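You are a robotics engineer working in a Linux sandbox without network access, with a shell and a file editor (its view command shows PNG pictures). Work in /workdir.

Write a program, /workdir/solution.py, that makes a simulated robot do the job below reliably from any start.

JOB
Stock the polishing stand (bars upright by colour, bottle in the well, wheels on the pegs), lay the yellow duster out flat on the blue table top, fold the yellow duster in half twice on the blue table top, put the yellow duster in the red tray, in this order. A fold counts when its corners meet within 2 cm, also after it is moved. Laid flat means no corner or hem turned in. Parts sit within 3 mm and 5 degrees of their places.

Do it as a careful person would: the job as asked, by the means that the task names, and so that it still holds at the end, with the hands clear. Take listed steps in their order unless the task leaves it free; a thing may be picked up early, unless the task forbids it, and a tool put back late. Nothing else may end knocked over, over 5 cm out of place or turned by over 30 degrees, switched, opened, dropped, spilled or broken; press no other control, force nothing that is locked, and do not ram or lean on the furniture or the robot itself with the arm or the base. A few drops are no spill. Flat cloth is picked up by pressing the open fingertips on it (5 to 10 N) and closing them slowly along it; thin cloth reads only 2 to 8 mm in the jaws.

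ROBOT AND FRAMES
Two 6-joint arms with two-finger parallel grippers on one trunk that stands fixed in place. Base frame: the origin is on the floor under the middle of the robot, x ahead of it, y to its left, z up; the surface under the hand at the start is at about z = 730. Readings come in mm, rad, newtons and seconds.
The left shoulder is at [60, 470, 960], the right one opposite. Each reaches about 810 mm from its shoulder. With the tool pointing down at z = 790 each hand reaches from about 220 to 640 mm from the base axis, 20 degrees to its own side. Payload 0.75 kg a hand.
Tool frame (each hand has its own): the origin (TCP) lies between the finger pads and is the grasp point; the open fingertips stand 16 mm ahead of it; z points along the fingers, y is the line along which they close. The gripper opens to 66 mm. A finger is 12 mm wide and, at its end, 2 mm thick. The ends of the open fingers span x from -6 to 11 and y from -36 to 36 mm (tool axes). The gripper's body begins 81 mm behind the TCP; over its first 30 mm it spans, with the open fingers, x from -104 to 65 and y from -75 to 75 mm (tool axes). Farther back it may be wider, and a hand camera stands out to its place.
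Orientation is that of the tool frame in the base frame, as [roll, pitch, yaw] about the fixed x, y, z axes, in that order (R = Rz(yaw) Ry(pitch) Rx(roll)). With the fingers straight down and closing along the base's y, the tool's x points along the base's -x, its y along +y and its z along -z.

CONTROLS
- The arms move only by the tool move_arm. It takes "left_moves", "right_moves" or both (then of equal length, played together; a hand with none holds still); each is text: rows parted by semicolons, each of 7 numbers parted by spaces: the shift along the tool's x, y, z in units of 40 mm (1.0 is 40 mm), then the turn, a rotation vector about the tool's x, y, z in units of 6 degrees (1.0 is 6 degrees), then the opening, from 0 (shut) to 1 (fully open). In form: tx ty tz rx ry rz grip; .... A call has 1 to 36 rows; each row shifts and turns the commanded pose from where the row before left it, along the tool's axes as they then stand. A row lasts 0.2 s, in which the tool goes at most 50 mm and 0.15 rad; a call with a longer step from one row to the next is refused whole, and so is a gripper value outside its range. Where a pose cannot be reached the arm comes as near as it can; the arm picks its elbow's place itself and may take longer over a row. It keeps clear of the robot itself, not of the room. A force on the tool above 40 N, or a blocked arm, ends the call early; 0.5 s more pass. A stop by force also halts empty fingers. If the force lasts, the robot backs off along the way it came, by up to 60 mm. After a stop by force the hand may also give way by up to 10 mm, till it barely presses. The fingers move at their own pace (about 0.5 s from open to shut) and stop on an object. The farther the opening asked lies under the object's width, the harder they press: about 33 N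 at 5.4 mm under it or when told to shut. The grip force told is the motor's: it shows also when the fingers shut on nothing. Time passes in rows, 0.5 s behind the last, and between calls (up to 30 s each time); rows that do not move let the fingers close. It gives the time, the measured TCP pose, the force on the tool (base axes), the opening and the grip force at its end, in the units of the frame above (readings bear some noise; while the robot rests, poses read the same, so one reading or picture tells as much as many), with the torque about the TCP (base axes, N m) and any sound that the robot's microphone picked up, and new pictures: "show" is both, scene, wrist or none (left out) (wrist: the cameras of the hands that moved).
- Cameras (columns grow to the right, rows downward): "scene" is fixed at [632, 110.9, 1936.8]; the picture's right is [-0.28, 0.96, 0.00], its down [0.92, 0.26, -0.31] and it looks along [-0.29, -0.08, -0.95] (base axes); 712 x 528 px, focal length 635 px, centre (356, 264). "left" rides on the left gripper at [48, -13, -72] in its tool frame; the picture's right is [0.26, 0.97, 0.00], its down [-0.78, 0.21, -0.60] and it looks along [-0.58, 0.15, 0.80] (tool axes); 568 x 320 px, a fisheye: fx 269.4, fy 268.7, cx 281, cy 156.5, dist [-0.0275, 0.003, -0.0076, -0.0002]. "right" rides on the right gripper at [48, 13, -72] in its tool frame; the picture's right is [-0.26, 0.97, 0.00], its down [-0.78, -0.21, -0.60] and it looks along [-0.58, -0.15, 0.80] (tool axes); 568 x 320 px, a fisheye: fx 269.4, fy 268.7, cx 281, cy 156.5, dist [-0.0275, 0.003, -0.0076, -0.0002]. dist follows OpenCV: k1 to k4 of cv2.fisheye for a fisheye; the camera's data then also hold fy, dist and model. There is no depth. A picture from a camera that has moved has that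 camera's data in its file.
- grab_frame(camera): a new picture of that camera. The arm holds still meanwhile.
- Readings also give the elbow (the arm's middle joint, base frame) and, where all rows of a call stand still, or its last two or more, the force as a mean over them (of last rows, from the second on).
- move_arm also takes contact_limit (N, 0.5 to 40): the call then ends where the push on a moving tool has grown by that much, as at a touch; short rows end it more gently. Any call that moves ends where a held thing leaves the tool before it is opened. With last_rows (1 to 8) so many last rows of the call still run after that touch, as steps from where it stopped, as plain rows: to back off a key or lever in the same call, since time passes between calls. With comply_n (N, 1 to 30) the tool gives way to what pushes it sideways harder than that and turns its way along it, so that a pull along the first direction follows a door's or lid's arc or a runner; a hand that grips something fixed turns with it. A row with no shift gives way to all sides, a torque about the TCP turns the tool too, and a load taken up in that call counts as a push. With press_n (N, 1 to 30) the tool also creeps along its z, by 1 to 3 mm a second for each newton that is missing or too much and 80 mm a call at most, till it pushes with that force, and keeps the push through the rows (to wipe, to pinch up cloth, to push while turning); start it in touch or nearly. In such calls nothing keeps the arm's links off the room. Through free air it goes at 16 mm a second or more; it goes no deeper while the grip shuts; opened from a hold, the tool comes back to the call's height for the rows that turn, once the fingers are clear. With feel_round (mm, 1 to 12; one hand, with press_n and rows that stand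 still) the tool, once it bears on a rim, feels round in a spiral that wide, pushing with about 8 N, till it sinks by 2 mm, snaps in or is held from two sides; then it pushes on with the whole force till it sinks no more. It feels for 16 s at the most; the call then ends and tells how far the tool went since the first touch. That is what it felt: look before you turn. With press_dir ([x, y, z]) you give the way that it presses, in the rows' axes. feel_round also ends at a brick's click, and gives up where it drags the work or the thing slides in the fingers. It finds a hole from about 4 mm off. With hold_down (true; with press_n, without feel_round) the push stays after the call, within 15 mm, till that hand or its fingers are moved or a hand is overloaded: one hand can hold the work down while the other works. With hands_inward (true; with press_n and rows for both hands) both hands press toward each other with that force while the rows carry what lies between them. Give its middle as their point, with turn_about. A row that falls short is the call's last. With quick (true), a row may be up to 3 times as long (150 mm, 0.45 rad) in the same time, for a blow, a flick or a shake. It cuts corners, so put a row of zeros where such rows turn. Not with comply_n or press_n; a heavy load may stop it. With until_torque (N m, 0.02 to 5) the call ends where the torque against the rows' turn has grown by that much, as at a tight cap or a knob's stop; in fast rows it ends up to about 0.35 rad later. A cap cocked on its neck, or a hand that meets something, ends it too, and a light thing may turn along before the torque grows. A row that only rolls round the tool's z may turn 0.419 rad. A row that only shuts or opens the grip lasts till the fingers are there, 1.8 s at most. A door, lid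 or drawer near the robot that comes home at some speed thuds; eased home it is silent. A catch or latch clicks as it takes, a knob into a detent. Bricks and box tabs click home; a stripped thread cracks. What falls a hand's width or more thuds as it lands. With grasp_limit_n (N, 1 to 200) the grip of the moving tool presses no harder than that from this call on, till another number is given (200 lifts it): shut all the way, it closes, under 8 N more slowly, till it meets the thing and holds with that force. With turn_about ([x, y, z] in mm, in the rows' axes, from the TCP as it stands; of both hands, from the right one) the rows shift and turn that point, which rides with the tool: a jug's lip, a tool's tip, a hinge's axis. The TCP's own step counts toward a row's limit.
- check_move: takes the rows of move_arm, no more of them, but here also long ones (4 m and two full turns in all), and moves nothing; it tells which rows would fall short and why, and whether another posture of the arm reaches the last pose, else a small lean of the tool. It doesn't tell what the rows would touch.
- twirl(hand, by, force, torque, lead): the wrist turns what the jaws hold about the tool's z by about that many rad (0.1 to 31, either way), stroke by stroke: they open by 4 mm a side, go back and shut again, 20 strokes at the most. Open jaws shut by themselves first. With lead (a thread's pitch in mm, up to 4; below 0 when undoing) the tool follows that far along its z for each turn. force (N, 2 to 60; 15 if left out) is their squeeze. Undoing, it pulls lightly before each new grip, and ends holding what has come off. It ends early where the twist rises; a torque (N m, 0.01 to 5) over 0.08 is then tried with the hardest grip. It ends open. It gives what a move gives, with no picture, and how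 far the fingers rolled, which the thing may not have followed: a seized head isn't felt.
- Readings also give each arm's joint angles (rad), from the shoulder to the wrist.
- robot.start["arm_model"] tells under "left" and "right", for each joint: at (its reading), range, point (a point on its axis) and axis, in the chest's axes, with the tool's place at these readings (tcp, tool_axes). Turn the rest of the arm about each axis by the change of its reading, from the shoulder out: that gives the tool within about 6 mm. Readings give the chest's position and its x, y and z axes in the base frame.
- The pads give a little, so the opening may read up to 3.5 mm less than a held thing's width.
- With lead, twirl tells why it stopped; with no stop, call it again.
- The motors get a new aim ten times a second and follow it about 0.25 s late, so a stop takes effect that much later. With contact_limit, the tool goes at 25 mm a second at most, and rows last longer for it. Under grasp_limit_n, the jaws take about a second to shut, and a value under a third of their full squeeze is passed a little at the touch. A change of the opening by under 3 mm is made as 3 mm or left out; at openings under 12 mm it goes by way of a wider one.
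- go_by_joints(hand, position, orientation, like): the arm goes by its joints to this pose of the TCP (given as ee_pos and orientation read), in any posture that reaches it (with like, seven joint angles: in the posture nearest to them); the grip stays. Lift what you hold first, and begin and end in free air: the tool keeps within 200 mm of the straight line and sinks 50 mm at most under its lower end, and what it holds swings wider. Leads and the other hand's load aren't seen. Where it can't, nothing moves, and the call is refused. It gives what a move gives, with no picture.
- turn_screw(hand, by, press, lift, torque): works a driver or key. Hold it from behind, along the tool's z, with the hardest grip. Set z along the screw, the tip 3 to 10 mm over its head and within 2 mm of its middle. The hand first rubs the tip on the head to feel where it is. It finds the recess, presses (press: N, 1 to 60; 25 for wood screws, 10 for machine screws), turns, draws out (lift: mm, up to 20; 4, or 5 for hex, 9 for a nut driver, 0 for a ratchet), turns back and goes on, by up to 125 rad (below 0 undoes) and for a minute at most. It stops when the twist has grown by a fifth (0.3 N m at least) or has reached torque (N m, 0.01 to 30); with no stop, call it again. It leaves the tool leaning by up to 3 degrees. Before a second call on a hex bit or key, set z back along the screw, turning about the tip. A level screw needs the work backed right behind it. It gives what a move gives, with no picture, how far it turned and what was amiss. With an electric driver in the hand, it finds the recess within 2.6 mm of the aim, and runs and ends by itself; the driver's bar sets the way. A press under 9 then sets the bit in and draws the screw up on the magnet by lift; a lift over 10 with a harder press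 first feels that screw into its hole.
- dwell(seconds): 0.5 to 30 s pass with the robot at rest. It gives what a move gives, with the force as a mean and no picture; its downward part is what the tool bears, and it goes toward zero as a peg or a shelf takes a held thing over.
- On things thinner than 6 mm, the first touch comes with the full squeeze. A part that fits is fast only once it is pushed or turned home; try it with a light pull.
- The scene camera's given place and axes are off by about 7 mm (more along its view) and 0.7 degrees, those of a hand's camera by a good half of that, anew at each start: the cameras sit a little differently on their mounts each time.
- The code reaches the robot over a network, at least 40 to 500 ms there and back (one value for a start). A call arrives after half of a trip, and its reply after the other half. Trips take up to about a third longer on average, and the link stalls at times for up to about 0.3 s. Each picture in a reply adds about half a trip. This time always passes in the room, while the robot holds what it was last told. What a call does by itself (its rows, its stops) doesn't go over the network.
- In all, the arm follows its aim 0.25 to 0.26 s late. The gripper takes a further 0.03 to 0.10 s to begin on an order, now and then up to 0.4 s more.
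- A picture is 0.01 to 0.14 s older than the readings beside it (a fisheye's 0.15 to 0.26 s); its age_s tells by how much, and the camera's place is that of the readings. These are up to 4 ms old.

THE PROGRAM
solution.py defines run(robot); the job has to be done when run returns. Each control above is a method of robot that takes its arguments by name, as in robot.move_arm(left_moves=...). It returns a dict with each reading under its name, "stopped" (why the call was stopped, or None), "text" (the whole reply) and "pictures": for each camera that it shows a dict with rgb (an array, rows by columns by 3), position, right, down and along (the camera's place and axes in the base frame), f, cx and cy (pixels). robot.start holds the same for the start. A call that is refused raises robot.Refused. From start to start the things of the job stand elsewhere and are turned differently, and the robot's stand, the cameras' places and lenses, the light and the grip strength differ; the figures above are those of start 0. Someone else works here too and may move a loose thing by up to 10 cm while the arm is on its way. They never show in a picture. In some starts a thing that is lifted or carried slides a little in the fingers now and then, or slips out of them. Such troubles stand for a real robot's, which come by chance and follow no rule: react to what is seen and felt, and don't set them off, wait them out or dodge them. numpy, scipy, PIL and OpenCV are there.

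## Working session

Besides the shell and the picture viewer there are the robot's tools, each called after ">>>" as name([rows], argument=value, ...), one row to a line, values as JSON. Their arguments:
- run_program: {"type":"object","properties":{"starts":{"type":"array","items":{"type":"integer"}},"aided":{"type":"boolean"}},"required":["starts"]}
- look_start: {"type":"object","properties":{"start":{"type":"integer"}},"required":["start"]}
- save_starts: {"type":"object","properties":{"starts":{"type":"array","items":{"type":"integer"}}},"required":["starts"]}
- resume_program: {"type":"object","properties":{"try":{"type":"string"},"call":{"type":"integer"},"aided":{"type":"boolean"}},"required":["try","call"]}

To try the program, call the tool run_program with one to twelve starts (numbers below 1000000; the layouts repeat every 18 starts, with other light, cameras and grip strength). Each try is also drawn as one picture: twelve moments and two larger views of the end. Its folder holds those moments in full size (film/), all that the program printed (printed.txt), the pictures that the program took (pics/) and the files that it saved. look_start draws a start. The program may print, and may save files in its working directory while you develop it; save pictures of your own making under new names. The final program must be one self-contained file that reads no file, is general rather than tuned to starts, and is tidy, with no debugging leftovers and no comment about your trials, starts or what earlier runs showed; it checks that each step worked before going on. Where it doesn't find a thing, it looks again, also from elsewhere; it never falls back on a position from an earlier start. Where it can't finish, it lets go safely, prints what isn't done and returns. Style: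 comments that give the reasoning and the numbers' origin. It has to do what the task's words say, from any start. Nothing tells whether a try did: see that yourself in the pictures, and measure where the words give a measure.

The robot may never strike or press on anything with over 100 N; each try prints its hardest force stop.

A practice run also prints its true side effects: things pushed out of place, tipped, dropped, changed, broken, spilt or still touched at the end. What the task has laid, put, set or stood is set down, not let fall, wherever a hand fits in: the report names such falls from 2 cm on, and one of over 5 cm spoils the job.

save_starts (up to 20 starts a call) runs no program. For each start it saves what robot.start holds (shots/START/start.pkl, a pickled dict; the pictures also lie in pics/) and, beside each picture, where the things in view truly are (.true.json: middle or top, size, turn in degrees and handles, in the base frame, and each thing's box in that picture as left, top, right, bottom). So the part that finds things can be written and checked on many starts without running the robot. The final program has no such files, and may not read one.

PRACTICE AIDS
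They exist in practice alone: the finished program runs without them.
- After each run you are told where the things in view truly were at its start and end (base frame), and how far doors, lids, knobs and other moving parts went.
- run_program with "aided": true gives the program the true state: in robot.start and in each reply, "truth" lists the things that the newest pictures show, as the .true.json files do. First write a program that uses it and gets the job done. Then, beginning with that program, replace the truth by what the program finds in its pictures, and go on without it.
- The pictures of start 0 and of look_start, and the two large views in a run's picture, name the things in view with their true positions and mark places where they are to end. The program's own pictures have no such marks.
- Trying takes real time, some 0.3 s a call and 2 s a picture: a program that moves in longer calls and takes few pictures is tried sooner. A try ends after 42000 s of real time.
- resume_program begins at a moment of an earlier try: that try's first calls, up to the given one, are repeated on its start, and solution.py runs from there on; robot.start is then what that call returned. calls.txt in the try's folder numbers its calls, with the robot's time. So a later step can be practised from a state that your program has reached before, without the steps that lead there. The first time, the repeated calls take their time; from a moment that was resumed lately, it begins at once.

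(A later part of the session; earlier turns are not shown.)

View /workdir/v/b.png

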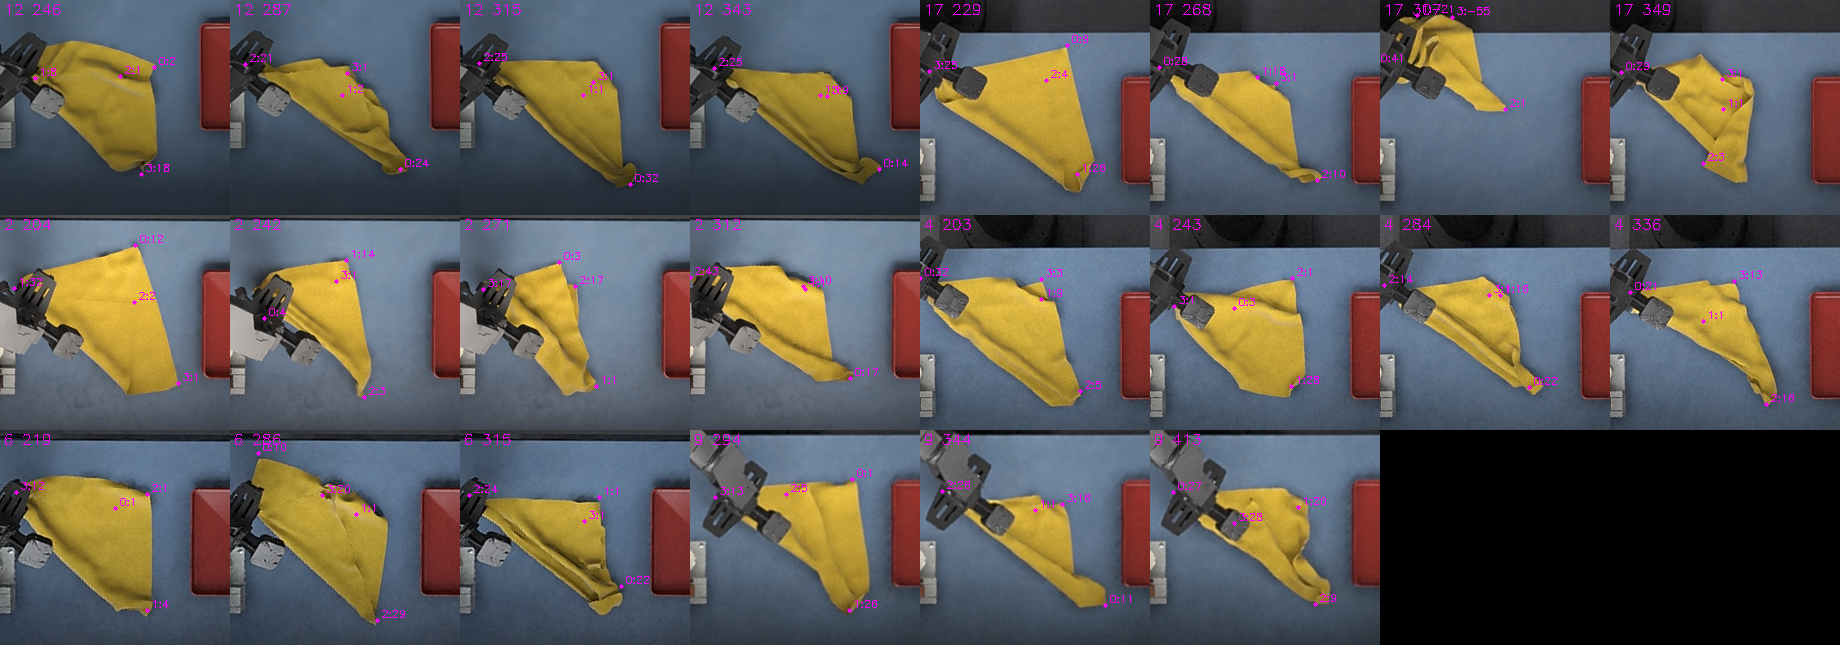

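View /workdir/v/a.png

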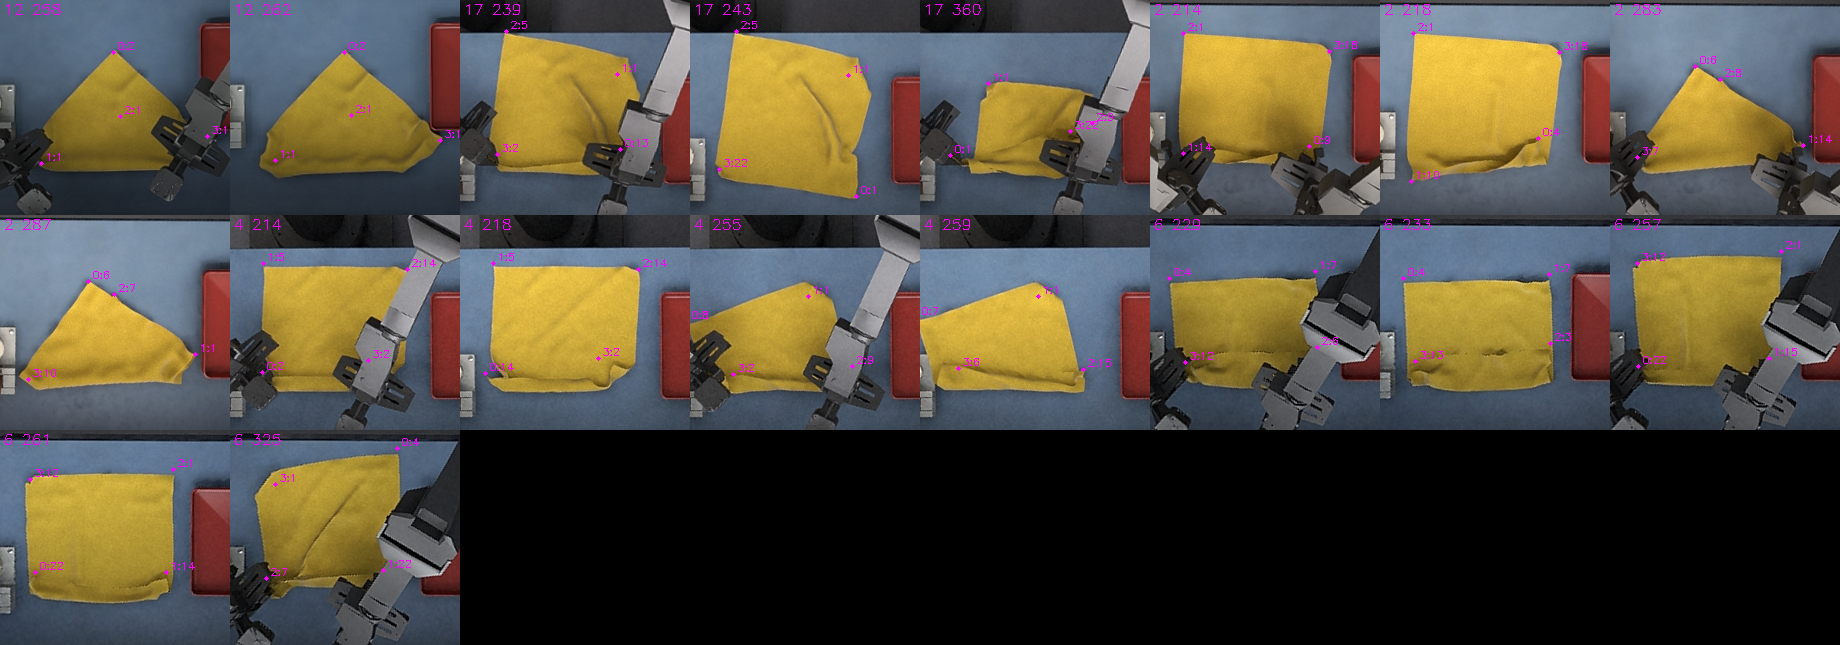

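```bash
cd /workdir
python3 - <<'EOF'
import sys; sys.path.insert(0,'/workdir/dev')
from off import *
d=pickle.load(open('/workdir/shots/0/start.pkl','rb'))
a=Arm('right',d); print(a.upper,a.fore,a.hand,a.low,a.high)
for z in (0,100,200,300,400):
    row=[]
    for lean in (-20,0,15,30,40,50,60,70,80,90):
        ok=[r for r in range(150,900,5) if a.room(tips_at(at(a.shoulder[:2]+r*np.array([.7071,.7071]),z),45*DEG,lean*DEG))>0.0]
        row.append('%d:%s'%(lean,'%d-%d'%(ok[0],ok[-1]) if ok else '-'))
    print(z,*row)
EOF
python3 dev/lg.py 019_start4 'STOP|pinched|pressed' 120 | tail -12; python3 dev/lg.py 019_start6 'SPREAD' 120; grep -c . runs/019_start6/out.txt
```

```text
305.8602622113569 300.0995834718869 199.72503598697884 [-3.  -1.7  0.5 -2.   0.2 -3. ] [3.  1.2 2.8 2.  2.1 3. ]
0 -20:150-505 0:180-585 15:370-635 30:550-680 40:655-705 50:- 60:- 70:- 80:- 90:-
100 -20:150-515 0:150-590 15:210-645 30:420-700 40:580-730 50:695-755 60:770-770 70:- 80:- 90:-
200 -20:150-495 0:150-565 15:150-625 30:180-680 40:250-720 50:600-750 60:720-780 70:795-800 80:- 90:-
300 -20:150-440 0:150-520 15:150-580 30:150-645 40:150-685 50:165-725 60:190-755 70:740-780 80:800-800 90:-
400 -20:- 0:150-455 15:150-515 30:150-585 40:150-630 50:165-675 60:190-715 70:205-745 80:215-770 90:-
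274 pinched right [3.5 6.4 1.7] [-3. -4.2 9. ] 4.40
292 pressed left [ 0.9 -1.4 3.9] [-4.3 3.3 10] lean 0.00
293 pinched left [ 5. -0.9 4. ] [-1.2 2.5 9.3] 1.90
302 pressed left [ 1.9 -1.6 3.3] [-4. 4. 10] lean 0.00
303 pinched left [ 3.5 -1.3 3.4] [-2.1 3.7 8.6] 5.20
315 pressed left [ 0.3 -1.3 3.5] [-1.9 2.6 11] lean 0.00
316 pinched left [ 1.6 -0.5 3.5] [-2.1 2.7 8. ] 3.00
325 pressed right [3.9 4.1 1.5] [-6.3 -8.7 7.6] lean 20
326 pinched right [6.8 6.1 1.1] [-2.4 -4.4 9.6] 3.70
340 pressed left [ 1.6 -2.1 20. ] [ 2.8 -2.7 8.7] lean 0.00
341 pinched left [ 0.2 0.2 20] [ 2. -3.7 9.5] 0.00
343 STOP stopped in row 9 (right hand): the force on the tool passed its limit 
== 019_start6
181 SPREAD? [[489,138,1],[419,59,32],[417,203,55],[535,276,1]] sides [110,146,149,145] top 55 open 0.24
233 SPREAD? [[316,-34,4],[308,257,7],[447,260,3],[480,-6,13]] sides [291,139,268,167] top 28 open 0.72
242 SPREAD? [[307,-20,4],[305,264,6],[439,267,3],[473,0,13]] sides [284,134,269,167] top 29 open 0.70
261 SPREAD? [[468,-3,22],[471,253,14],[269,266,1],[287,-17,12]] sides [256,203,284,182] top 24 open 0.83
290 SPREAD? [[237,-23,9],[360,171,1],[560,218,28],[316,108,20]] sides [230,207,268,153] top 28 open 0.58
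180
```

```bash
cd /workdir
sed -i 's/CARRY_LEANS = np.arange(-24, 70, 3)/CARRY_LEANS = np.arange(-24, 76, 3)/' src/60_hands.py
python3 - <<'EOF'
p='/workdir/src/60_hands.py'; s=open(p).read()
s=s.replace('''    def pinch(self, arm, pose, shift=np.zeros(3)):''','''    def pinch(self, arm, pose, shift=np.zeros(3), SPAN=SPAN, force=6):''')
s=s.replace("widths = np.array([30.0, 24.0, 18.0, 13.0, 0.0, 0.0])","widths = np.r_[np.linspace(SPAN, 13, int(SPAN / 6) - 1)[1:], 0, 0]")
s=s.replace("self.press(arm, 6, 8)","self.press(arm, force, 8)").replace("press_n=6, press_dir","press_n=force, press_dir")
open(p,'w').write(s)
EOF
ls runs/019_start4/ck* | tr '\n' ' '
echo 019_start4/ck218.pkl >> dev/resume.txt
cat > dev/exp.py <<'EOF'
def lay(w, arms, y, apart, x0, x1, L, headings=None, speed=18, z1=8):
    """hands hang at x0, sweep, end at x1"""
    d = np.sign(x1 - x0); run = abs(x1 - x0); sweep = run - L + 25
    st = [(8, L + 12), (sweep, L - 35), (sweep + 0.62 * (run - sweep), 0.5 * L), (run - 18, 25), (run, z1)]
    w.carry({arm: [at((x0 + d * s, y + side * apart / 2), h) for s, h in st] for arm, side in arms}, speed=speed, headings=headings)
def iron(w, outs, span=36):
    for arm, out in outs.items():
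        w.press(arm, 3, tips(arm)[2] - TABLE_Z - 3)
        here = arm.pose; widths = np.array([13., 20, 27, 34, 40])
        w.play({arm: [here.moved(np.r_[out * k / 2, 0]) for k in widths]}, {arm: widths}, pressing=True, press_n=3, press_dir=list(arm.aim_R.T @ -UP))
        w.go(arm, hovering(arm.pose, FLIGHT), speed=15)
def report(w, tag):
    cloth = w.duster(); c = cloth_truth(w, tag); r = cloth.rectangle()
    note('RECT', np.round(r).tolist(), sides_of(r), cloth.shortfall(r), cloth.area ** .5); checkpoint(w)
    return cloth, c
def near_pair(c):
    k = min(range(4), key=lambda k: c[k, 0] + c[k - 1, 0]); a, b = c[k, :2], c[k - 1, :2]
    a, b = (a, b) if a[1] > b[1] else (b, a); u = unit(a - b); n = np.array([u[1], -u[0]])
    return (a, unit(n - u)), (b, unit(n + u))
EOF
cat > dev/main_e1.py <<'EOF'
def run(robot):
    w = restore(Spreader, robot, resumed(robot))
    try:
        cloth, c = report(w, 'start')
        y = w.bed[1]; arms = ((w.left, 1), (w.right, -1))
        for grab, span, rel in ((27, 36, 0), (27, 36, 1), (20, 26, 0), (20, 26, 1)):
            note('TRIAL', grab, span, rel)
            heads = {}
            for arm, (p, inward) in zip(w.arms, near_pair(c)):
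                pose = w.pinch_pose(arm, p + grab * inward, np.arctan2(inward[1], inward[0]), 20 * DEG)
                heads[arm] = attitude(pose)[0]
                w.pinch(arm, pose, SPAN=span)
            apart = w.hoist(np.array([585., y]), np.array([0., 1]), -20, 300)
            cloth_truth(w, 'sheet')
            if apart:
                lay(w, arms, y, apart - 10, 595, 280, 262, heads); cloth_truth(w, 'laid'); w.look(w.left); w.look(w.right)
                if rel: iron(w, {w.left: unit(np.array([-1., 1])), w.right: unit(np.array([-1., -1]))})
            w.release()
            cloth, c = report(w, 'result')
    except Exception:
        note(traceback.format_exc())
EOF
cat > b.sh <<'EOF'
#!/bin/sh
cat dev/exp.py dev/$1.py > /tmp/main.py && python3 build.py /tmp/main.py
EOF
chmod +x b.sh; ./b.sh main_e1
```

```text
runs/019_start4/ck178.pkl runs/019_start4/ck179.pkl runs/019_start4/ck218.pkl runs/019_start4/ck259.pkl runs/019_start4/ck288.pkl runs/019_start4/ck298.pkl 
```

>>> resume_program(try="019_start4", call=218, aided=true)

```text
start 4: the program ran to its end; ended at 635 s after 70 calls; force stops 0; side effects: duster is still touched; picture: runs/020_start4/film.png
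truly, at the start (base frame, mm): compound bar middle [313.0, -194.0, 766.0], turned -53.0 degrees; compound bar middle [411.0, -243.0, 766.0], turned 65.0 degrees; compound bar middle [345.0, 22.0, 766.0], turned -35.0 degrees; felt wheel middle [321.0, -43.0, 739.0], turned -92.0 degrees; felt wheel middle [394.0, -142.0, 739.0], turned 127.0 degrees; felt wheel middle [308.0, -267.0, 739.0], turned -152.0 degrees; polish bottle middle [435.0, -299.0, 770.0], turned -135.0 degrees; yellow duster middle [404.0, 155.0, 745.0], its own corners [[432.0, 129.0, 731.0], [417.0, 13.0, 736.0], [339.0, 176.0, 763.0], [452.0, 263.0, 731.0]], 30% lying open; blue table top top [493.0, 130.0, 730.0], turned 90.0 degrees; red tray top [450.0, 425.0, 734.0], turned 90.0 degrees; red tray middle [450.0, 425.0, 742.0], turned -90.0 degrees
truly, at the end (base frame, mm): compound bar middle [562.0, -92.0, 774.0], turned 90.0 degrees; compound bar middle [562.0, -152.0, 774.0], turned -89.0 degrees; compound bar middle [563.0, -211.0, 774.0], turned -89.0 degrees; felt wheel middle [501.0, -180.0, 747.0], turned -134.0 degrees; felt wheel middle [500.0, -264.0, 747.0], turned 91.0 degrees; felt wheel middle [500.0, -96.0, 747.0], turned -168.0 degrees; polish bottle middle [561.0, -280.0, 778.0], turned -92.0 degrees; yellow duster middle [543.0, 233.0, 741.0], its own corners [[569.0, 230.0, 731.0], [537.0, 179.0, 731.0], [383.0, 211.0, 745.0], [495.0, 294.0, 731.0]], 28% lying open; blue table top top [493.0, 130.0, 730.0], turned 90.0 degrees; red tray top [450.0, 425.0, 734.0], turned 90.0 degrees; red tray middle [450.0, 425.0, 742.0], turned -90.0 degrees; brown spares box left lid wing middle [332.0, -635.0, 731.0], turned to 0.0 degrees (shut 90.0, open 0.0); brown spares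 box left back ear middle [322.0, -745.0, 731.0], turned to 0.0 degrees (shut 90.0, open 0.0); brown spares box lid middle [428.0, -638.0, 731.0], turned to 0.0 degrees (shut 90.0, open 0.0); brown spares box back wall middle [428.0, -745.0, 731.0], turned to -0.0 degrees (shut 90.0, open 0.0); brown spares box lid flap middle [428.0, -537.0, 731.0], turned to 0.0 degrees (shut 90.0, open 0.0)
truly, parts that move: brown spares box left lid wing turns from 90 (shut) to 0 (open) degrees: 0 at the start, 0 to 0 on the way, 0 at the end; brown spares box left back ear turns from 90 (shut) to 0 (open) degrees: 0 at the start, 0 to 0 on the way, 0 at the end; brown spares box lid turns from 90 (shut) to 0 (open) degrees: 0 at the start, 0 to 0 on the way, 0 at the end; brown spares box back wall turns from 90 (shut) to 0 (open) degrees: -0 at the start, -0 to -0 on the way, -0 at the end; brown spares box lid flap turns from 90 (shut) to 0 (open) degrees: 0 at the start, 0 to 0 on the way, 0 at the end; brown spares box right lid wing turns from 90 (shut) to 0 (open) degrees: 0 at the start, 0 to 0 on the way, 0 at the end; brown spares box left side turns from 90 (shut) to 0 (open) degrees: 0 at the start, 0 to 0 on the way, 0 at the end
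```

```bash
cd /workdir && python3 dev/lg.py 020 . 130 | sed 's/RECT.*\]\]/RECT/' | grep -v CHECKP; python3 dev/sv.py 6 1.5 020:all
```

```text
== 020_start4
0 resumed /workdir/runs/019_start4/ck218.pkl 0.53
219 start [[508,-26,14],[288,-11,5],[301,277,14],[478,198,2]] sides [221,288,194,226] top 24 open 0.80
219 RECT [289 249 289 249] 43 263
219 TRIAL 27 36 0
223 pressed left [-0.1 0. 2.3] [-2.1 2.3 11] lean 0.00
224 pinched left [ 0.4 -0.2 2.4] [-1.8 1.9 9.9] 3.70
228 pressed right [ 1.9 2.1 -0.6] [-3.3 -6.2 11] lean 0.00
229 pinched right [ 1.7 3.1 -0.5] [-3.7 -7.8 9.4] 3.00
231 tauten 241 253 [14 -8.6 4.5]
232 sheet [[584,-16,31],[541,-10,288],[559,251,309],[558,269,32]] sides [261,262,278,286] top 310 open 0.13
234 laid [[538,-41,6],[257,-29,22],[264,245,21],[540,253,1]] sides [282,274,277,294] top 22 open 0.94
240 result [[539,-41,6],[250,-35,6],[251,248,18],[540,253,1]] sides [289,283,290,294] top 18 open 0.98
240 RECT [288 293 288 293] 6.02 290
240 TRIAL 27 36 1
244 pressed left [-2.4 0.8 4.4] [-1.6 1.5 10] lean -20
245 pinched left [-2.5 -0.3 4.5] [-1.8 2.3 8.5] 3.70
249 pressed right [-0.6 0.1 1.1] [ -5.2 -10. 10] lean -20
250 pinched right [-4.1 3.9 1.1] [ 2.9 6.4 10] 4.10
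252 tauten 235 246 [15 -8.7 4.8]
253 sheet [[577,-49,74],[568,-2,276],[551,247,308],[575,238,49]] sides [208,252,260,288] top 319 open 0.11
255 laid [[525,-53,12],[264,-28,1],[277,238,26],[541,237,1]] sides [262,267,265,291] top 27 open 0.88
265 result [[525,-53,11],[247,-35,1],[254,249,18],[540,238,1]] sides [279,285,287,292] top 18 open 0.97
265 RECT [294 289 294 289] 9.25 290
265 TRIAL 20 26 0
269 pressed left [-0.5 0.2 4.3] [-1.4 0.8 10] lean -20
270 pinched left [-1. -0.6 4.5] [-0.5 1.6 9.5] 3.00
274 pressed right [-1.8 -1. 1. ] [-3.9 -8.6 10] lean -20
275 pinched right [-3. 1.1 1.2] [-0.9 -1.5 9. ] 2.20
277 STOP stopped in row 10 (right hand): the held thing left the tool; the comm
277 tauten 246 268 [ 8.5 -3.7 4.1]
278 sheet [[571,232,8],[608,155,53],[555,265,289],[532,235,41]] sides [97,266,251,51] top 290 open 0.13
283 result [[569,230,1],[537,179,1],[383,211,15],[498,295,1]] sides [60,158,143,96] top 38 open 0.28
283 RECT [153 210. 153 210. ] 88 152
283 TRIAL 20 26 1
287 pressed left [ 3.3 -2.3 1.7] [-6.2 1.7 11] lean 0.00
288 pinched left [ 5.3 -3.5 2. ] [-6.2 2.1 8.6] 3.30
288 Traceback (most recent call last):
 File "solution.py",line 1959,in run
 heads[arm] = attitude(pose)[0]
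 ~~~~~~~~^^^^^^
 File "solution.py",line 1604,in attitude
 heading = np.arctan2(-pose.R[0,1],pose.R[1,1])
 ^^^^^^
AttributeError: 'NoneType' object has no attribute 'R'
```

View /workdir/v/a.png

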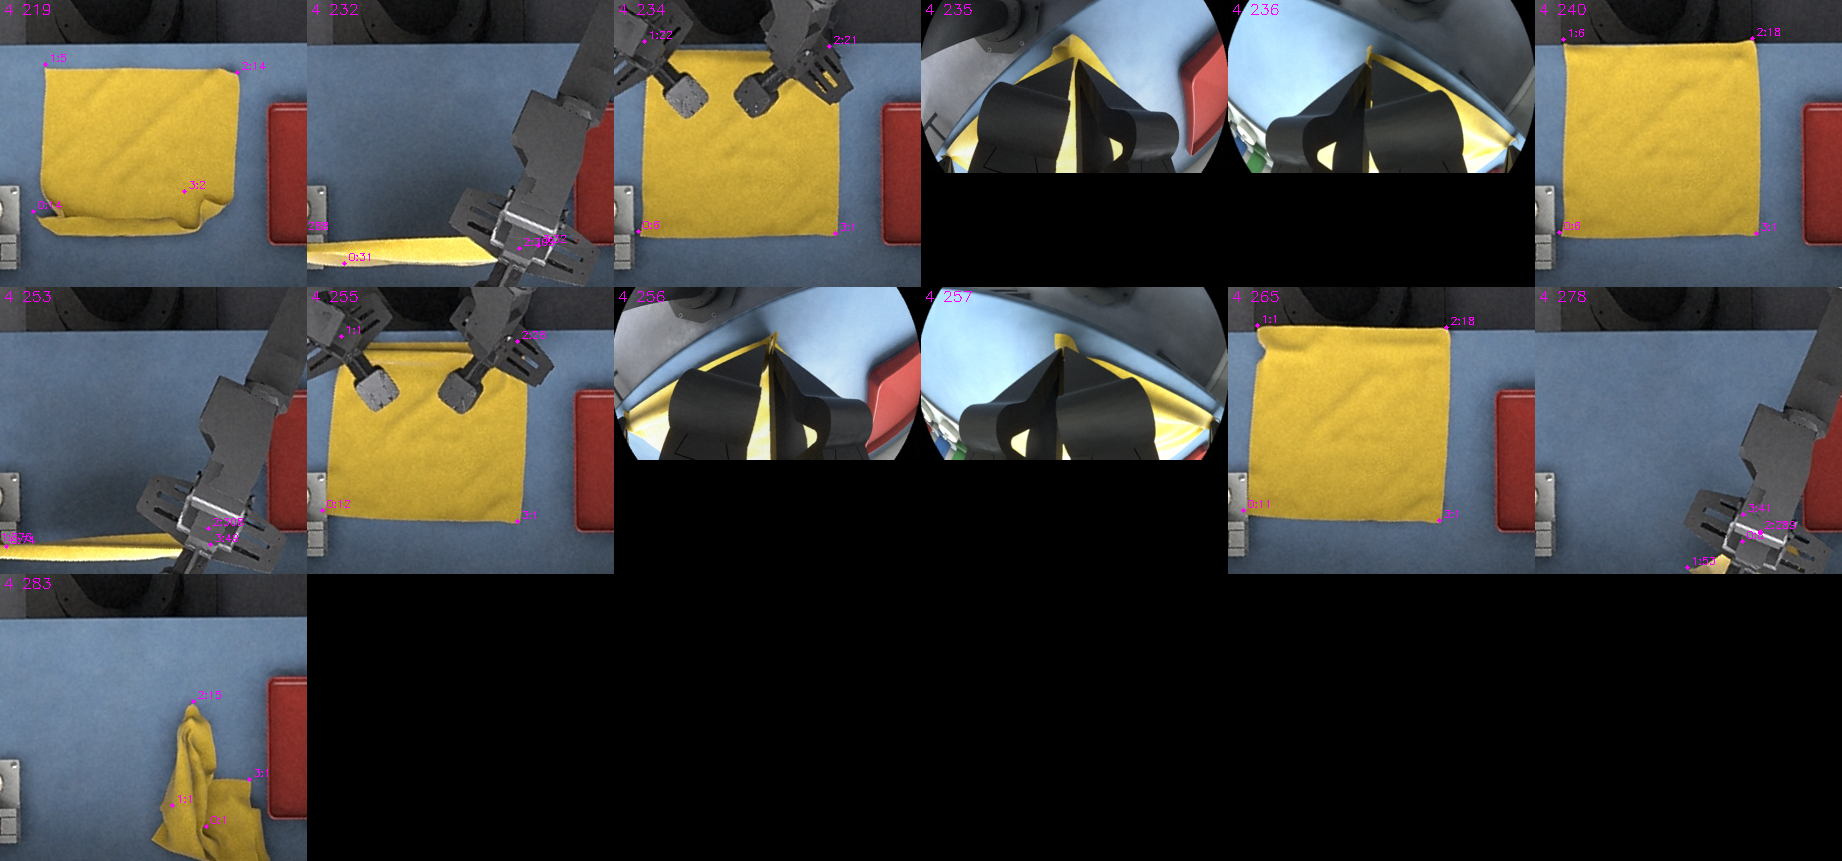

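```bash
cd /workdir
python3 - <<'EOF'
import glob,re
for d in sorted(glob.glob('/workdir/runs/01[6-9]*')+glob.glob('/workdir/runs/020*')):
    s=sorted(int(x) for l in open(d+'/out.txt') for m in re.findall(r'sides \[(.*?)\]',l) for x in m.split(','))
    print(d[-12:],s[-8:])
EOF
sed -i 's/^SIDE = 270.0 /SIDE = 292.0 /' src/55_cloth.py
echo 020_start4/ck240.pkl >> dev/resume.txt
cat >> dev/exp.py <<'EOF'
def gaps(c):
    return {(i, j): round(norm((c[i] - c[j])[:2])) for i in range(4) for j in range(i) if norm(c[i] - c[j]) < 90}
def quad(cloth):
    """near-right, near-left, far-left, far-right"""
    r = cloth.rectangle(); pts = [k.point for k in cloth.corners()]
    out = []
    for p in r:
        q = min(pts, key=lambda q: norm(q - p)) if pts else p
        out.append(q if norm(q - p) < 15 else p)
    m = r.mean(0)
    return np.array(sorted(out, key=lambda p: np.arctan2(*(p - m)[::-1]) % (2 * np.pi)))[[2, 1, 0, 3]]
EOF
cat > dev/main_e2.py <<'EOF'
def run(robot):
    w = restore(Spreader, robot, resumed(robot))
    try:
        cloth, c = report(w, 'start'); q = quad(cloth); note('quad', q.tolist())
        y = q[:, 1].mean(); arms = ((w.left, 1), (w.right, -1))
        a, b = (q[1] + q[2]) / 2, (q[0] + q[3]) / 2; u = unit(a - b); heads = {}
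        for arm, side, p in ((w.left, 1, a), (w.right, -1, b)):
            pose = w.pinch_pose(arm, p - side * 24 * u, np.arctan2(u[1], u[0]), 20 * DEG)
            heads[arm] = attitude(pose)[0]
            w.pinch(arm, pose)
        cloth_truth(w, 'pinched!')
        apart = norm(tips(w.left) - tips(w.right))
        w.carry({arm: [tips(arm) + 150 * UP, at((490, y + side * apart / 2), 160)] for arm, side in arms}, speed=15, headings=heads)
        cloth_truth(w, 'hung!')
        lay(w, arms, y, apart, 495, 300, 135, heads, speed=15); cloth_truth(w, 'laid')
        w.release()
        cloth, c = report(w, 'fold1'); note(gaps(c)); q = quad(cloth); note('quad', q.tolist())
        a, b = (q[0] + q[1]) / 2, (q[2] + q[3]) / 2; u = unit(b - a); arm = w.left
        pose = w.pinch_pose(arm, (a + b) / 2, np.arctan2(u[1], u[0]), 6 * DEG); heads = {arm: attitude(pose)[0]}
        w.pinch(arm, pose); cloth_truth(w, 'pinched!')
        p = tips(arm)[:2]; v = np.array([-u[1], u[0]])
        w.carry({arm: [at(p, 150), at(p - 60 * v, 160)]}, speed=15, headings=heads); cloth_truth(w, 'hung!')
        L, run_ = 135, 200; sweep = run_ - L + 25
        st = [(8, L + 12), (sweep, L - 35), (sweep + 0.62 * (run_ - sweep), 0.5 * L), (run_ - 18, 25), (run_, 10)]
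        w.carry({arm: [at(p + (s - 60) * v, h) for s, h in st]}, speed=15, headings=heads); cloth_truth(w, 'laid')
        w.release()
        cloth, c = report(w, 'fold2'); note(gaps(c))
    except Exception:
        note(traceback.format_exc())
EOF
./b.sh main_e2
```

```text
s/016_start0 [243, 246, 252, 254, 256, 264, 275, 283]
s/017_start3 [152, 170, 249, 261, 266, 270, 270, 270]
s/018_start0 [268, 268, 270, 271, 272, 272, 274, 276]
/019_start12 [263, 263, 267, 267, 271, 271, 271, 274]
/019_start17 [273, 273, 278, 279, 279, 279, 283, 283]
s/019_start2 [274, 278, 279, 289, 289, 292, 292, 294]
s/019_start4 [259, 259, 267, 268, 282, 283, 288, 288]
s/019_start6 [279, 283, 284, 284, 284, 285, 291, 291]
s/019_start9 [261, 264, 266, 266, 268, 271, 278, 284]
s/020_start4 [288, 288, 289, 290, 291, 292, 294, 294]
```

>>> resume_program(try="020_start4", call=240, aided=true)

```text
start 4: the program ran to its end; ended at 586 s after 34 calls; force stops 0; side effects: none; picture: runs/021_start4/film.png
truly, at the start (base frame, mm): compound bar middle [313.0, -194.0, 766.0], turned -53.0 degrees; compound bar middle [411.0, -243.0, 766.0], turned 65.0 degrees; compound bar middle [345.0, 22.0, 766.0], turned -35.0 degrees; felt wheel middle [321.0, -43.0, 739.0], turned -92.0 degrees; felt wheel middle [394.0, -142.0, 739.0], turned 127.0 degrees; felt wheel middle [308.0, -267.0, 739.0], turned -152.0 degrees; polish bottle middle [435.0, -299.0, 770.0], turned -135.0 degrees; yellow duster middle [404.0, 155.0, 745.0], its own corners [[432.0, 129.0, 731.0], [417.0, 13.0, 736.0], [339.0, 176.0, 763.0], [452.0, 263.0, 731.0]], 30% lying open; blue table top top [493.0, 130.0, 730.0], turned 90.0 degrees; red tray top [450.0, 425.0, 734.0], turned 90.0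 degrees; red tray middle [450.0, 425.0, 742.0], turned -90.0 degrees
truly, at the end (base frame, mm): compound bar middle [562.0, -92.0, 774.0], turned 90.0 degrees; compound bar middle [562.0, -152.0, 774.0], turned -89.0 degrees; compound bar middle [563.0, -211.0, 774.0], turned -89.0 degrees; felt wheel middle [501.0, -180.0, 747.0], turned -134.0 degrees; felt wheel middle [500.0, -264.0, 747.0], turned 91.0 degrees; felt wheel middle [500.0, -96.0, 747.0], turned -168.0 degrees; polish bottle middle [561.0, -280.0, 778.0], turned -92.0 degrees; yellow duster middle [370.0, 178.0, 737.0], its own corners [[445.0, 103.0, 738.0], [437.0, 106.0, 733.0], [436.0, 113.0, 732.0], [442.0, 126.0, 731.0]], 26% lying open; blue table top top [493.0, 130.0, 730.0], turned 90.0 degrees; red tray top [450.0, 425.0, 734.0], turned 90.0 degrees; brown spares box left lid wing middle [332.0, -635.0, 731.0], turned to 0.0 degrees (shut 90.0, open 0.0); white tray middle [192.0, 732.0, 740.0], turned 0.0 degrees; brown spares box left back ear middle [322.0, -745.0, 731.0], turned to 0.0 degrees (shut 90.0, open 0.0); brown spares box lid middle [428.0, -638.0, 731.0], turned to 0.0 degrees (shut 90.0, open 0.0); brown spares box lid flap middle [428.0, -537.0, 731.0], turned to 0.0 degrees (shut 90.0, open 0.0); brown spares box back wall middle [428.0, -745.0, 731.0], turned to -0.0 degrees (shut 90.0, open 0.0)
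truly, parts that move: brown spares box left lid wing turns from 90 (shut) to 0 (open) degrees: 0 at the start, 0 to 0 on the way, 0 at the end; brown spares box left back ear turns from 90 (shut) to 0 (open) degrees: 0 at the start, 0 to 0 on the way, 0 at the end; brown spares box lid turns from 90 (shut) to 0 (open) degrees: 0 at the start, 0 to 0 on the way, 0 at the end; brown spares box lid flap turns from 90 (shut) to 0 (open) degrees: 0 at the start, 0 to 0 on the way, 0 at the end; brown spares box back wall turns from 90 (shut) to 0 (open) degrees: -0 at the start, -0 to -0 on the way, -0 at the end; brown spares box left side turns from 90 (shut) to 0 (open) degrees: 0 at the start, 0 to 0 on the way, 0 at the end
```

```bash
cd /workdir && python3 dev/lg.py 021 . 130 | sed 's/RECT.*\]\]/RECT/' | grep -v CHECKP; python3 dev/sv.py 5 1.3 021:all
```

```text
== 021_start4
0 resumed /workdir/runs/020_start4/ck240.pkl 0.75
241 start [[539,-41,6],[250,-35,6],[251,248,18],[540,253,1]] sides [289,283,290,294] top 18 open 0.98
241 RECT [288 293 288 293] 5.92 290
241 quad [[257,-36],[250,250],[542,254],[545,-37]]
245 pressed left [ 2.4 -2.2 2.2] [-3.3 2.6 11. ] lean 0.00
246 pinched left [ 3.5 -2.5 2.2] [-3. 2.2 9.4] 2.60
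250 pressed right [ 3.4 2. -0.3] [-7. -8.1 9.8] lean 0.00
251 pinched right [ 4.2 3.8 -0.2] [2.5 2. 8.8] 3.00
252 pinched! [[527,-43,4],[268,-33,5],[273,256,17],[528,251,1]] sides [259,289,256,294] top 18 open 0.88
254 hung! [[493,-36,18],[472,-32,19],[471,256,24],[483,251,21]] sides [21,288,13,287] top 167 open 0.11
256 laid [[421,-47,9],[419,-39,3],[424,253,1],[430,247,1]] sides [10,292,8,294] top 34 open 0.49
260 fold1 [[422,-47,9],[419,-39,3],[424,253,1],[431,247,1]] sides [10,292,9,294] top 17 open 0.50
260 RECT [296 145 296 145] 9.04 207
260 {(1,0): 9,(3,2): 9}
260 quad [[281,-38],[288,255],[433,251],[427,-45]]
264 pressed left [ 0.2 -2.5 3.3] [-1.7 2.5 10] lean 0.00
265 pinched left [ 1.4 -4. 3.3] [-2.8 3.6 8.7] 3.70
266 pinched! [[424,-36,10],[423,-31,3],[455,216,1],[460,208,1]] sides [9,249,9,247] top 41 open 0.45
268 hung! [[438,45,24],[430,51,23],[431,50,30],[425,73,31]] sides [10,7,24,32] top 169 open 0.09
270 laid [[444,104,9],[436,106,4],[435,114,3],[441,126,1]] sides [10,8,14,24] top 44 open 0.25
274 fold2 [[445,103,8],[437,106,3],[436,113,2],[442,126,1]] sides [10,7,14,24] top 43 open 0.26
274 RECT [147 148. 147 148. ] 14 146
274 {(1,0): 9,(2,0): 13,(2,1): 7,(3,0): 23,(3,1): 21,(3,2): 14}
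```

View /workdir/v/a.png

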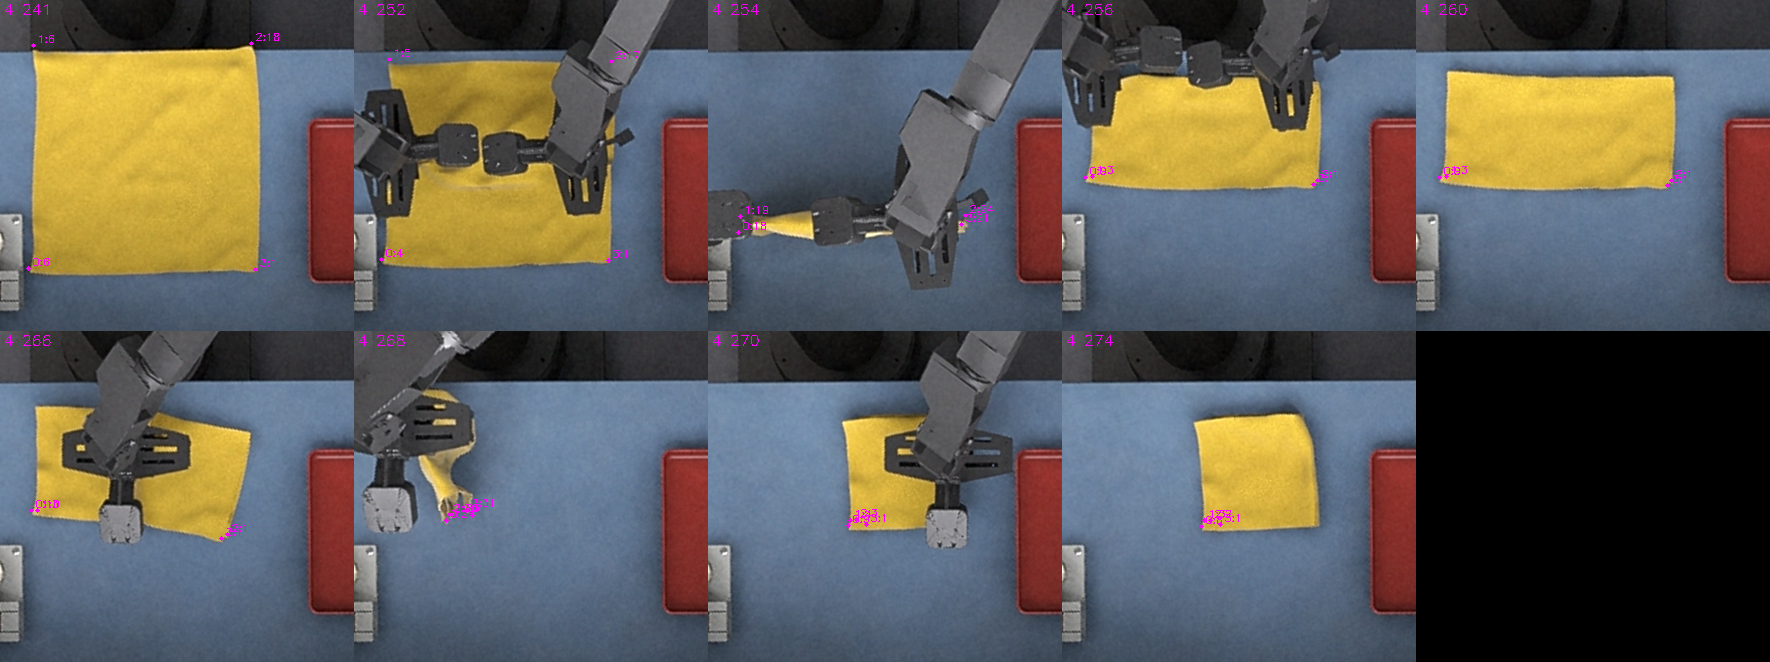

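```bash
cd /workdir
echo 021_start4/ck274.pkl >> dev/resume.txt; echo 021_start4/ck260.pkl >> dev/resume.txt
cat >> dev/exp.py <<'EOF'
def peek(w, arm, spot, yaw, lean=0., lowest=90):
    pose = w.viewpoint(arm, at(spot, 0), yaw * DEG, lean * DEG, lowest)
    if pose: w.fly(arm, pose, opening=66); return w.look(arm)
EOF
cat > dev/main_e3.py <<'EOF'
def run(robot):
    w = restore(Spreader, robot, resumed(robot))
    try:
        cloth, c = report(w, 'start'); q = quad(cloth); arm = w.left
        peek(w, arm, q[3], 0); peek(w, arm, q[3], -70, 25); peek(w, arm, (q[1] + q[2]) / 2, -60, 30)
        u = unit(q[2] - q[1]); v = np.array([-u[1], u[0]])
        pose = w.pinch_pose(arm, (q[1] + q[2]) / 2 - 28 * v, np.arctan2(u[1], u[0]), 6 * DEG); heads = {arm: attitude(pose)[0]}
        w.pinch(arm, pose); cloth_truth(w, 'pinched!'); w.look(arm)
        p = tips(arm)[:2]; end = w.tray.p[:2] + 52 * v; L, run_ = 125, 190
        w.carry({arm: [at(p - 20 * v, 170), at(end - run_ * v, 170)]}, speed=15, headings=heads); cloth_truth(w, 'hung!')
        sweep = run_ - L + 25
        st = [(20, L + 25), (sweep, L - 25), (sweep + 0.62 * (run_ - sweep), 0.55 * L), (run_ - 18, 30), (run_, 16)]
        w.carry({arm: [at(end + (s - run_) * v, h) for s, h in st]}, speed=15, headings=heads); cloth_truth(w, 'laid')
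        w.let_go(arm); w.park()
        cloth, c = report(w, 'tray'); note(gaps(c)); q = quad(cloth)
        peek(w, arm, q[3], 0); peek(w, arm, q.mean(0), -60, 30)
    except Exception:
        note(traceback.format_exc())
EOF
./b.sh main_e3
```

```text
(no output)
```

>>> resume_program(try="021_start4", call=274, aided=true)

```text
start 4: the program ran to its end; ended at 640 s after 26 calls; force stops 0; side effects: none; picture: runs/022_start4/film.png
truly, at the start (base frame, mm): compound bar middle [313.0, -194.0, 766.0], turned -53.0 degrees; compound bar middle [411.0, -243.0, 766.0], turned 65.0 degrees; compound bar middle [345.0, 22.0, 766.0], turned -35.0 degrees; felt wheel middle [321.0, -43.0, 739.0], turned -92.0 degrees; felt wheel middle [394.0, -142.0, 739.0], turned 127.0 degrees; felt wheel middle [308.0, -267.0, 739.0], turned -152.0 degrees; polish bottle middle [435.0, -299.0, 770.0], turned -135.0 degrees; yellow duster middle [404.0, 155.0, 745.0], its own corners [[432.0, 129.0, 731.0], [417.0, 13.0, 736.0], [339.0, 176.0, 763.0], [452.0, 263.0, 731.0]], 30% lying open; blue table top top [493.0, 130.0, 730.0], turned 90.0 degrees; red tray top [450.0, 425.0, 734.0], turned 90.0 degrees; red tray middle [450.0, 425.0, 742.0], turned -90.0 degrees
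truly, at the end (base frame, mm): compound bar middle [562.0, -92.0, 774.0], turned 90.0 degrees; compound bar middle [562.0, -152.0, 774.0], turned -89.0 degrees; compound bar middle [563.0, -211.0, 774.0], turned -89.0 degrees; felt wheel middle [501.0, -180.0, 747.0], turned -134.0 degrees; felt wheel middle [500.0, -264.0, 747.0], turned 91.0 degrees; felt wheel middle [500.0, -96.0, 747.0], turned -168.0 degrees; polish bottle middle [561.0, -280.0, 778.0], turned -92.0 degrees; yellow duster middle [438.0, 371.0, 749.0], its own corners [[496.0, 356.0, 744.0], [473.0, 276.0, 734.0], [407.0, 240.0, 742.0], [482.0, 301.0, 750.0]], 34% lying open; blue table top top [493.0, 130.0, 730.0], turned 90.0 degrees; red tray top [450.0, 425.0, 734.0], turned 90.0 degrees; red tray middle [450.0, 425.0, 742.0], turned -90.0 degrees; brown spares box left lid wing middle [332.0, -635.0, 731.0], turned to 0.0 degrees (shut 90.0, open 0.0); brown spares box left back ear middle [322.0, -745.0, 731.0], turned to 0.0 degrees (shut 90.0, open 0.0); brown spares box lid middle [428.0, -638.0, 731.0], turned to 0.0 degrees (shut 90.0, open 0.0); brown spares box lid flap middle [428.0, -537.0, 731.0], turned to 0.0 degrees (shut 90.0, open 0.0); brown spares box back wall middle [428.0, -745.0, 731.0], turned to -0.0 degrees (shut 90.0, open 0.0)
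truly, parts that move: brown spares box left lid wing turns from 90 (shut) to 0 (open) degrees: 0 at the start, 0 to 0 on the way, 0 at the end; brown spares box left back ear turns from 90 (shut) to 0 (open) degrees: 0 at the start, 0 to 0 on the way, 0 at the end; brown spares box lid turns from 90 (shut) to 0 (open) degrees: 0 at the start, 0 to 0 on the way, 0 at the end; brown spares box lid flap turns from 90 (shut) to 0 (open) degrees: 0 at the start, 0 to 0 on the way, 0 at the end; brown spares box back wall turns from 90 (shut) to 0 (open) degrees: -0 at the start, -0 to -0 on the way, -0 at the end; brown spares box left side turns from 90 (shut) to 0 (open) degrees: 0 at the start, 0 to 0 on the way, 0 at the end
```

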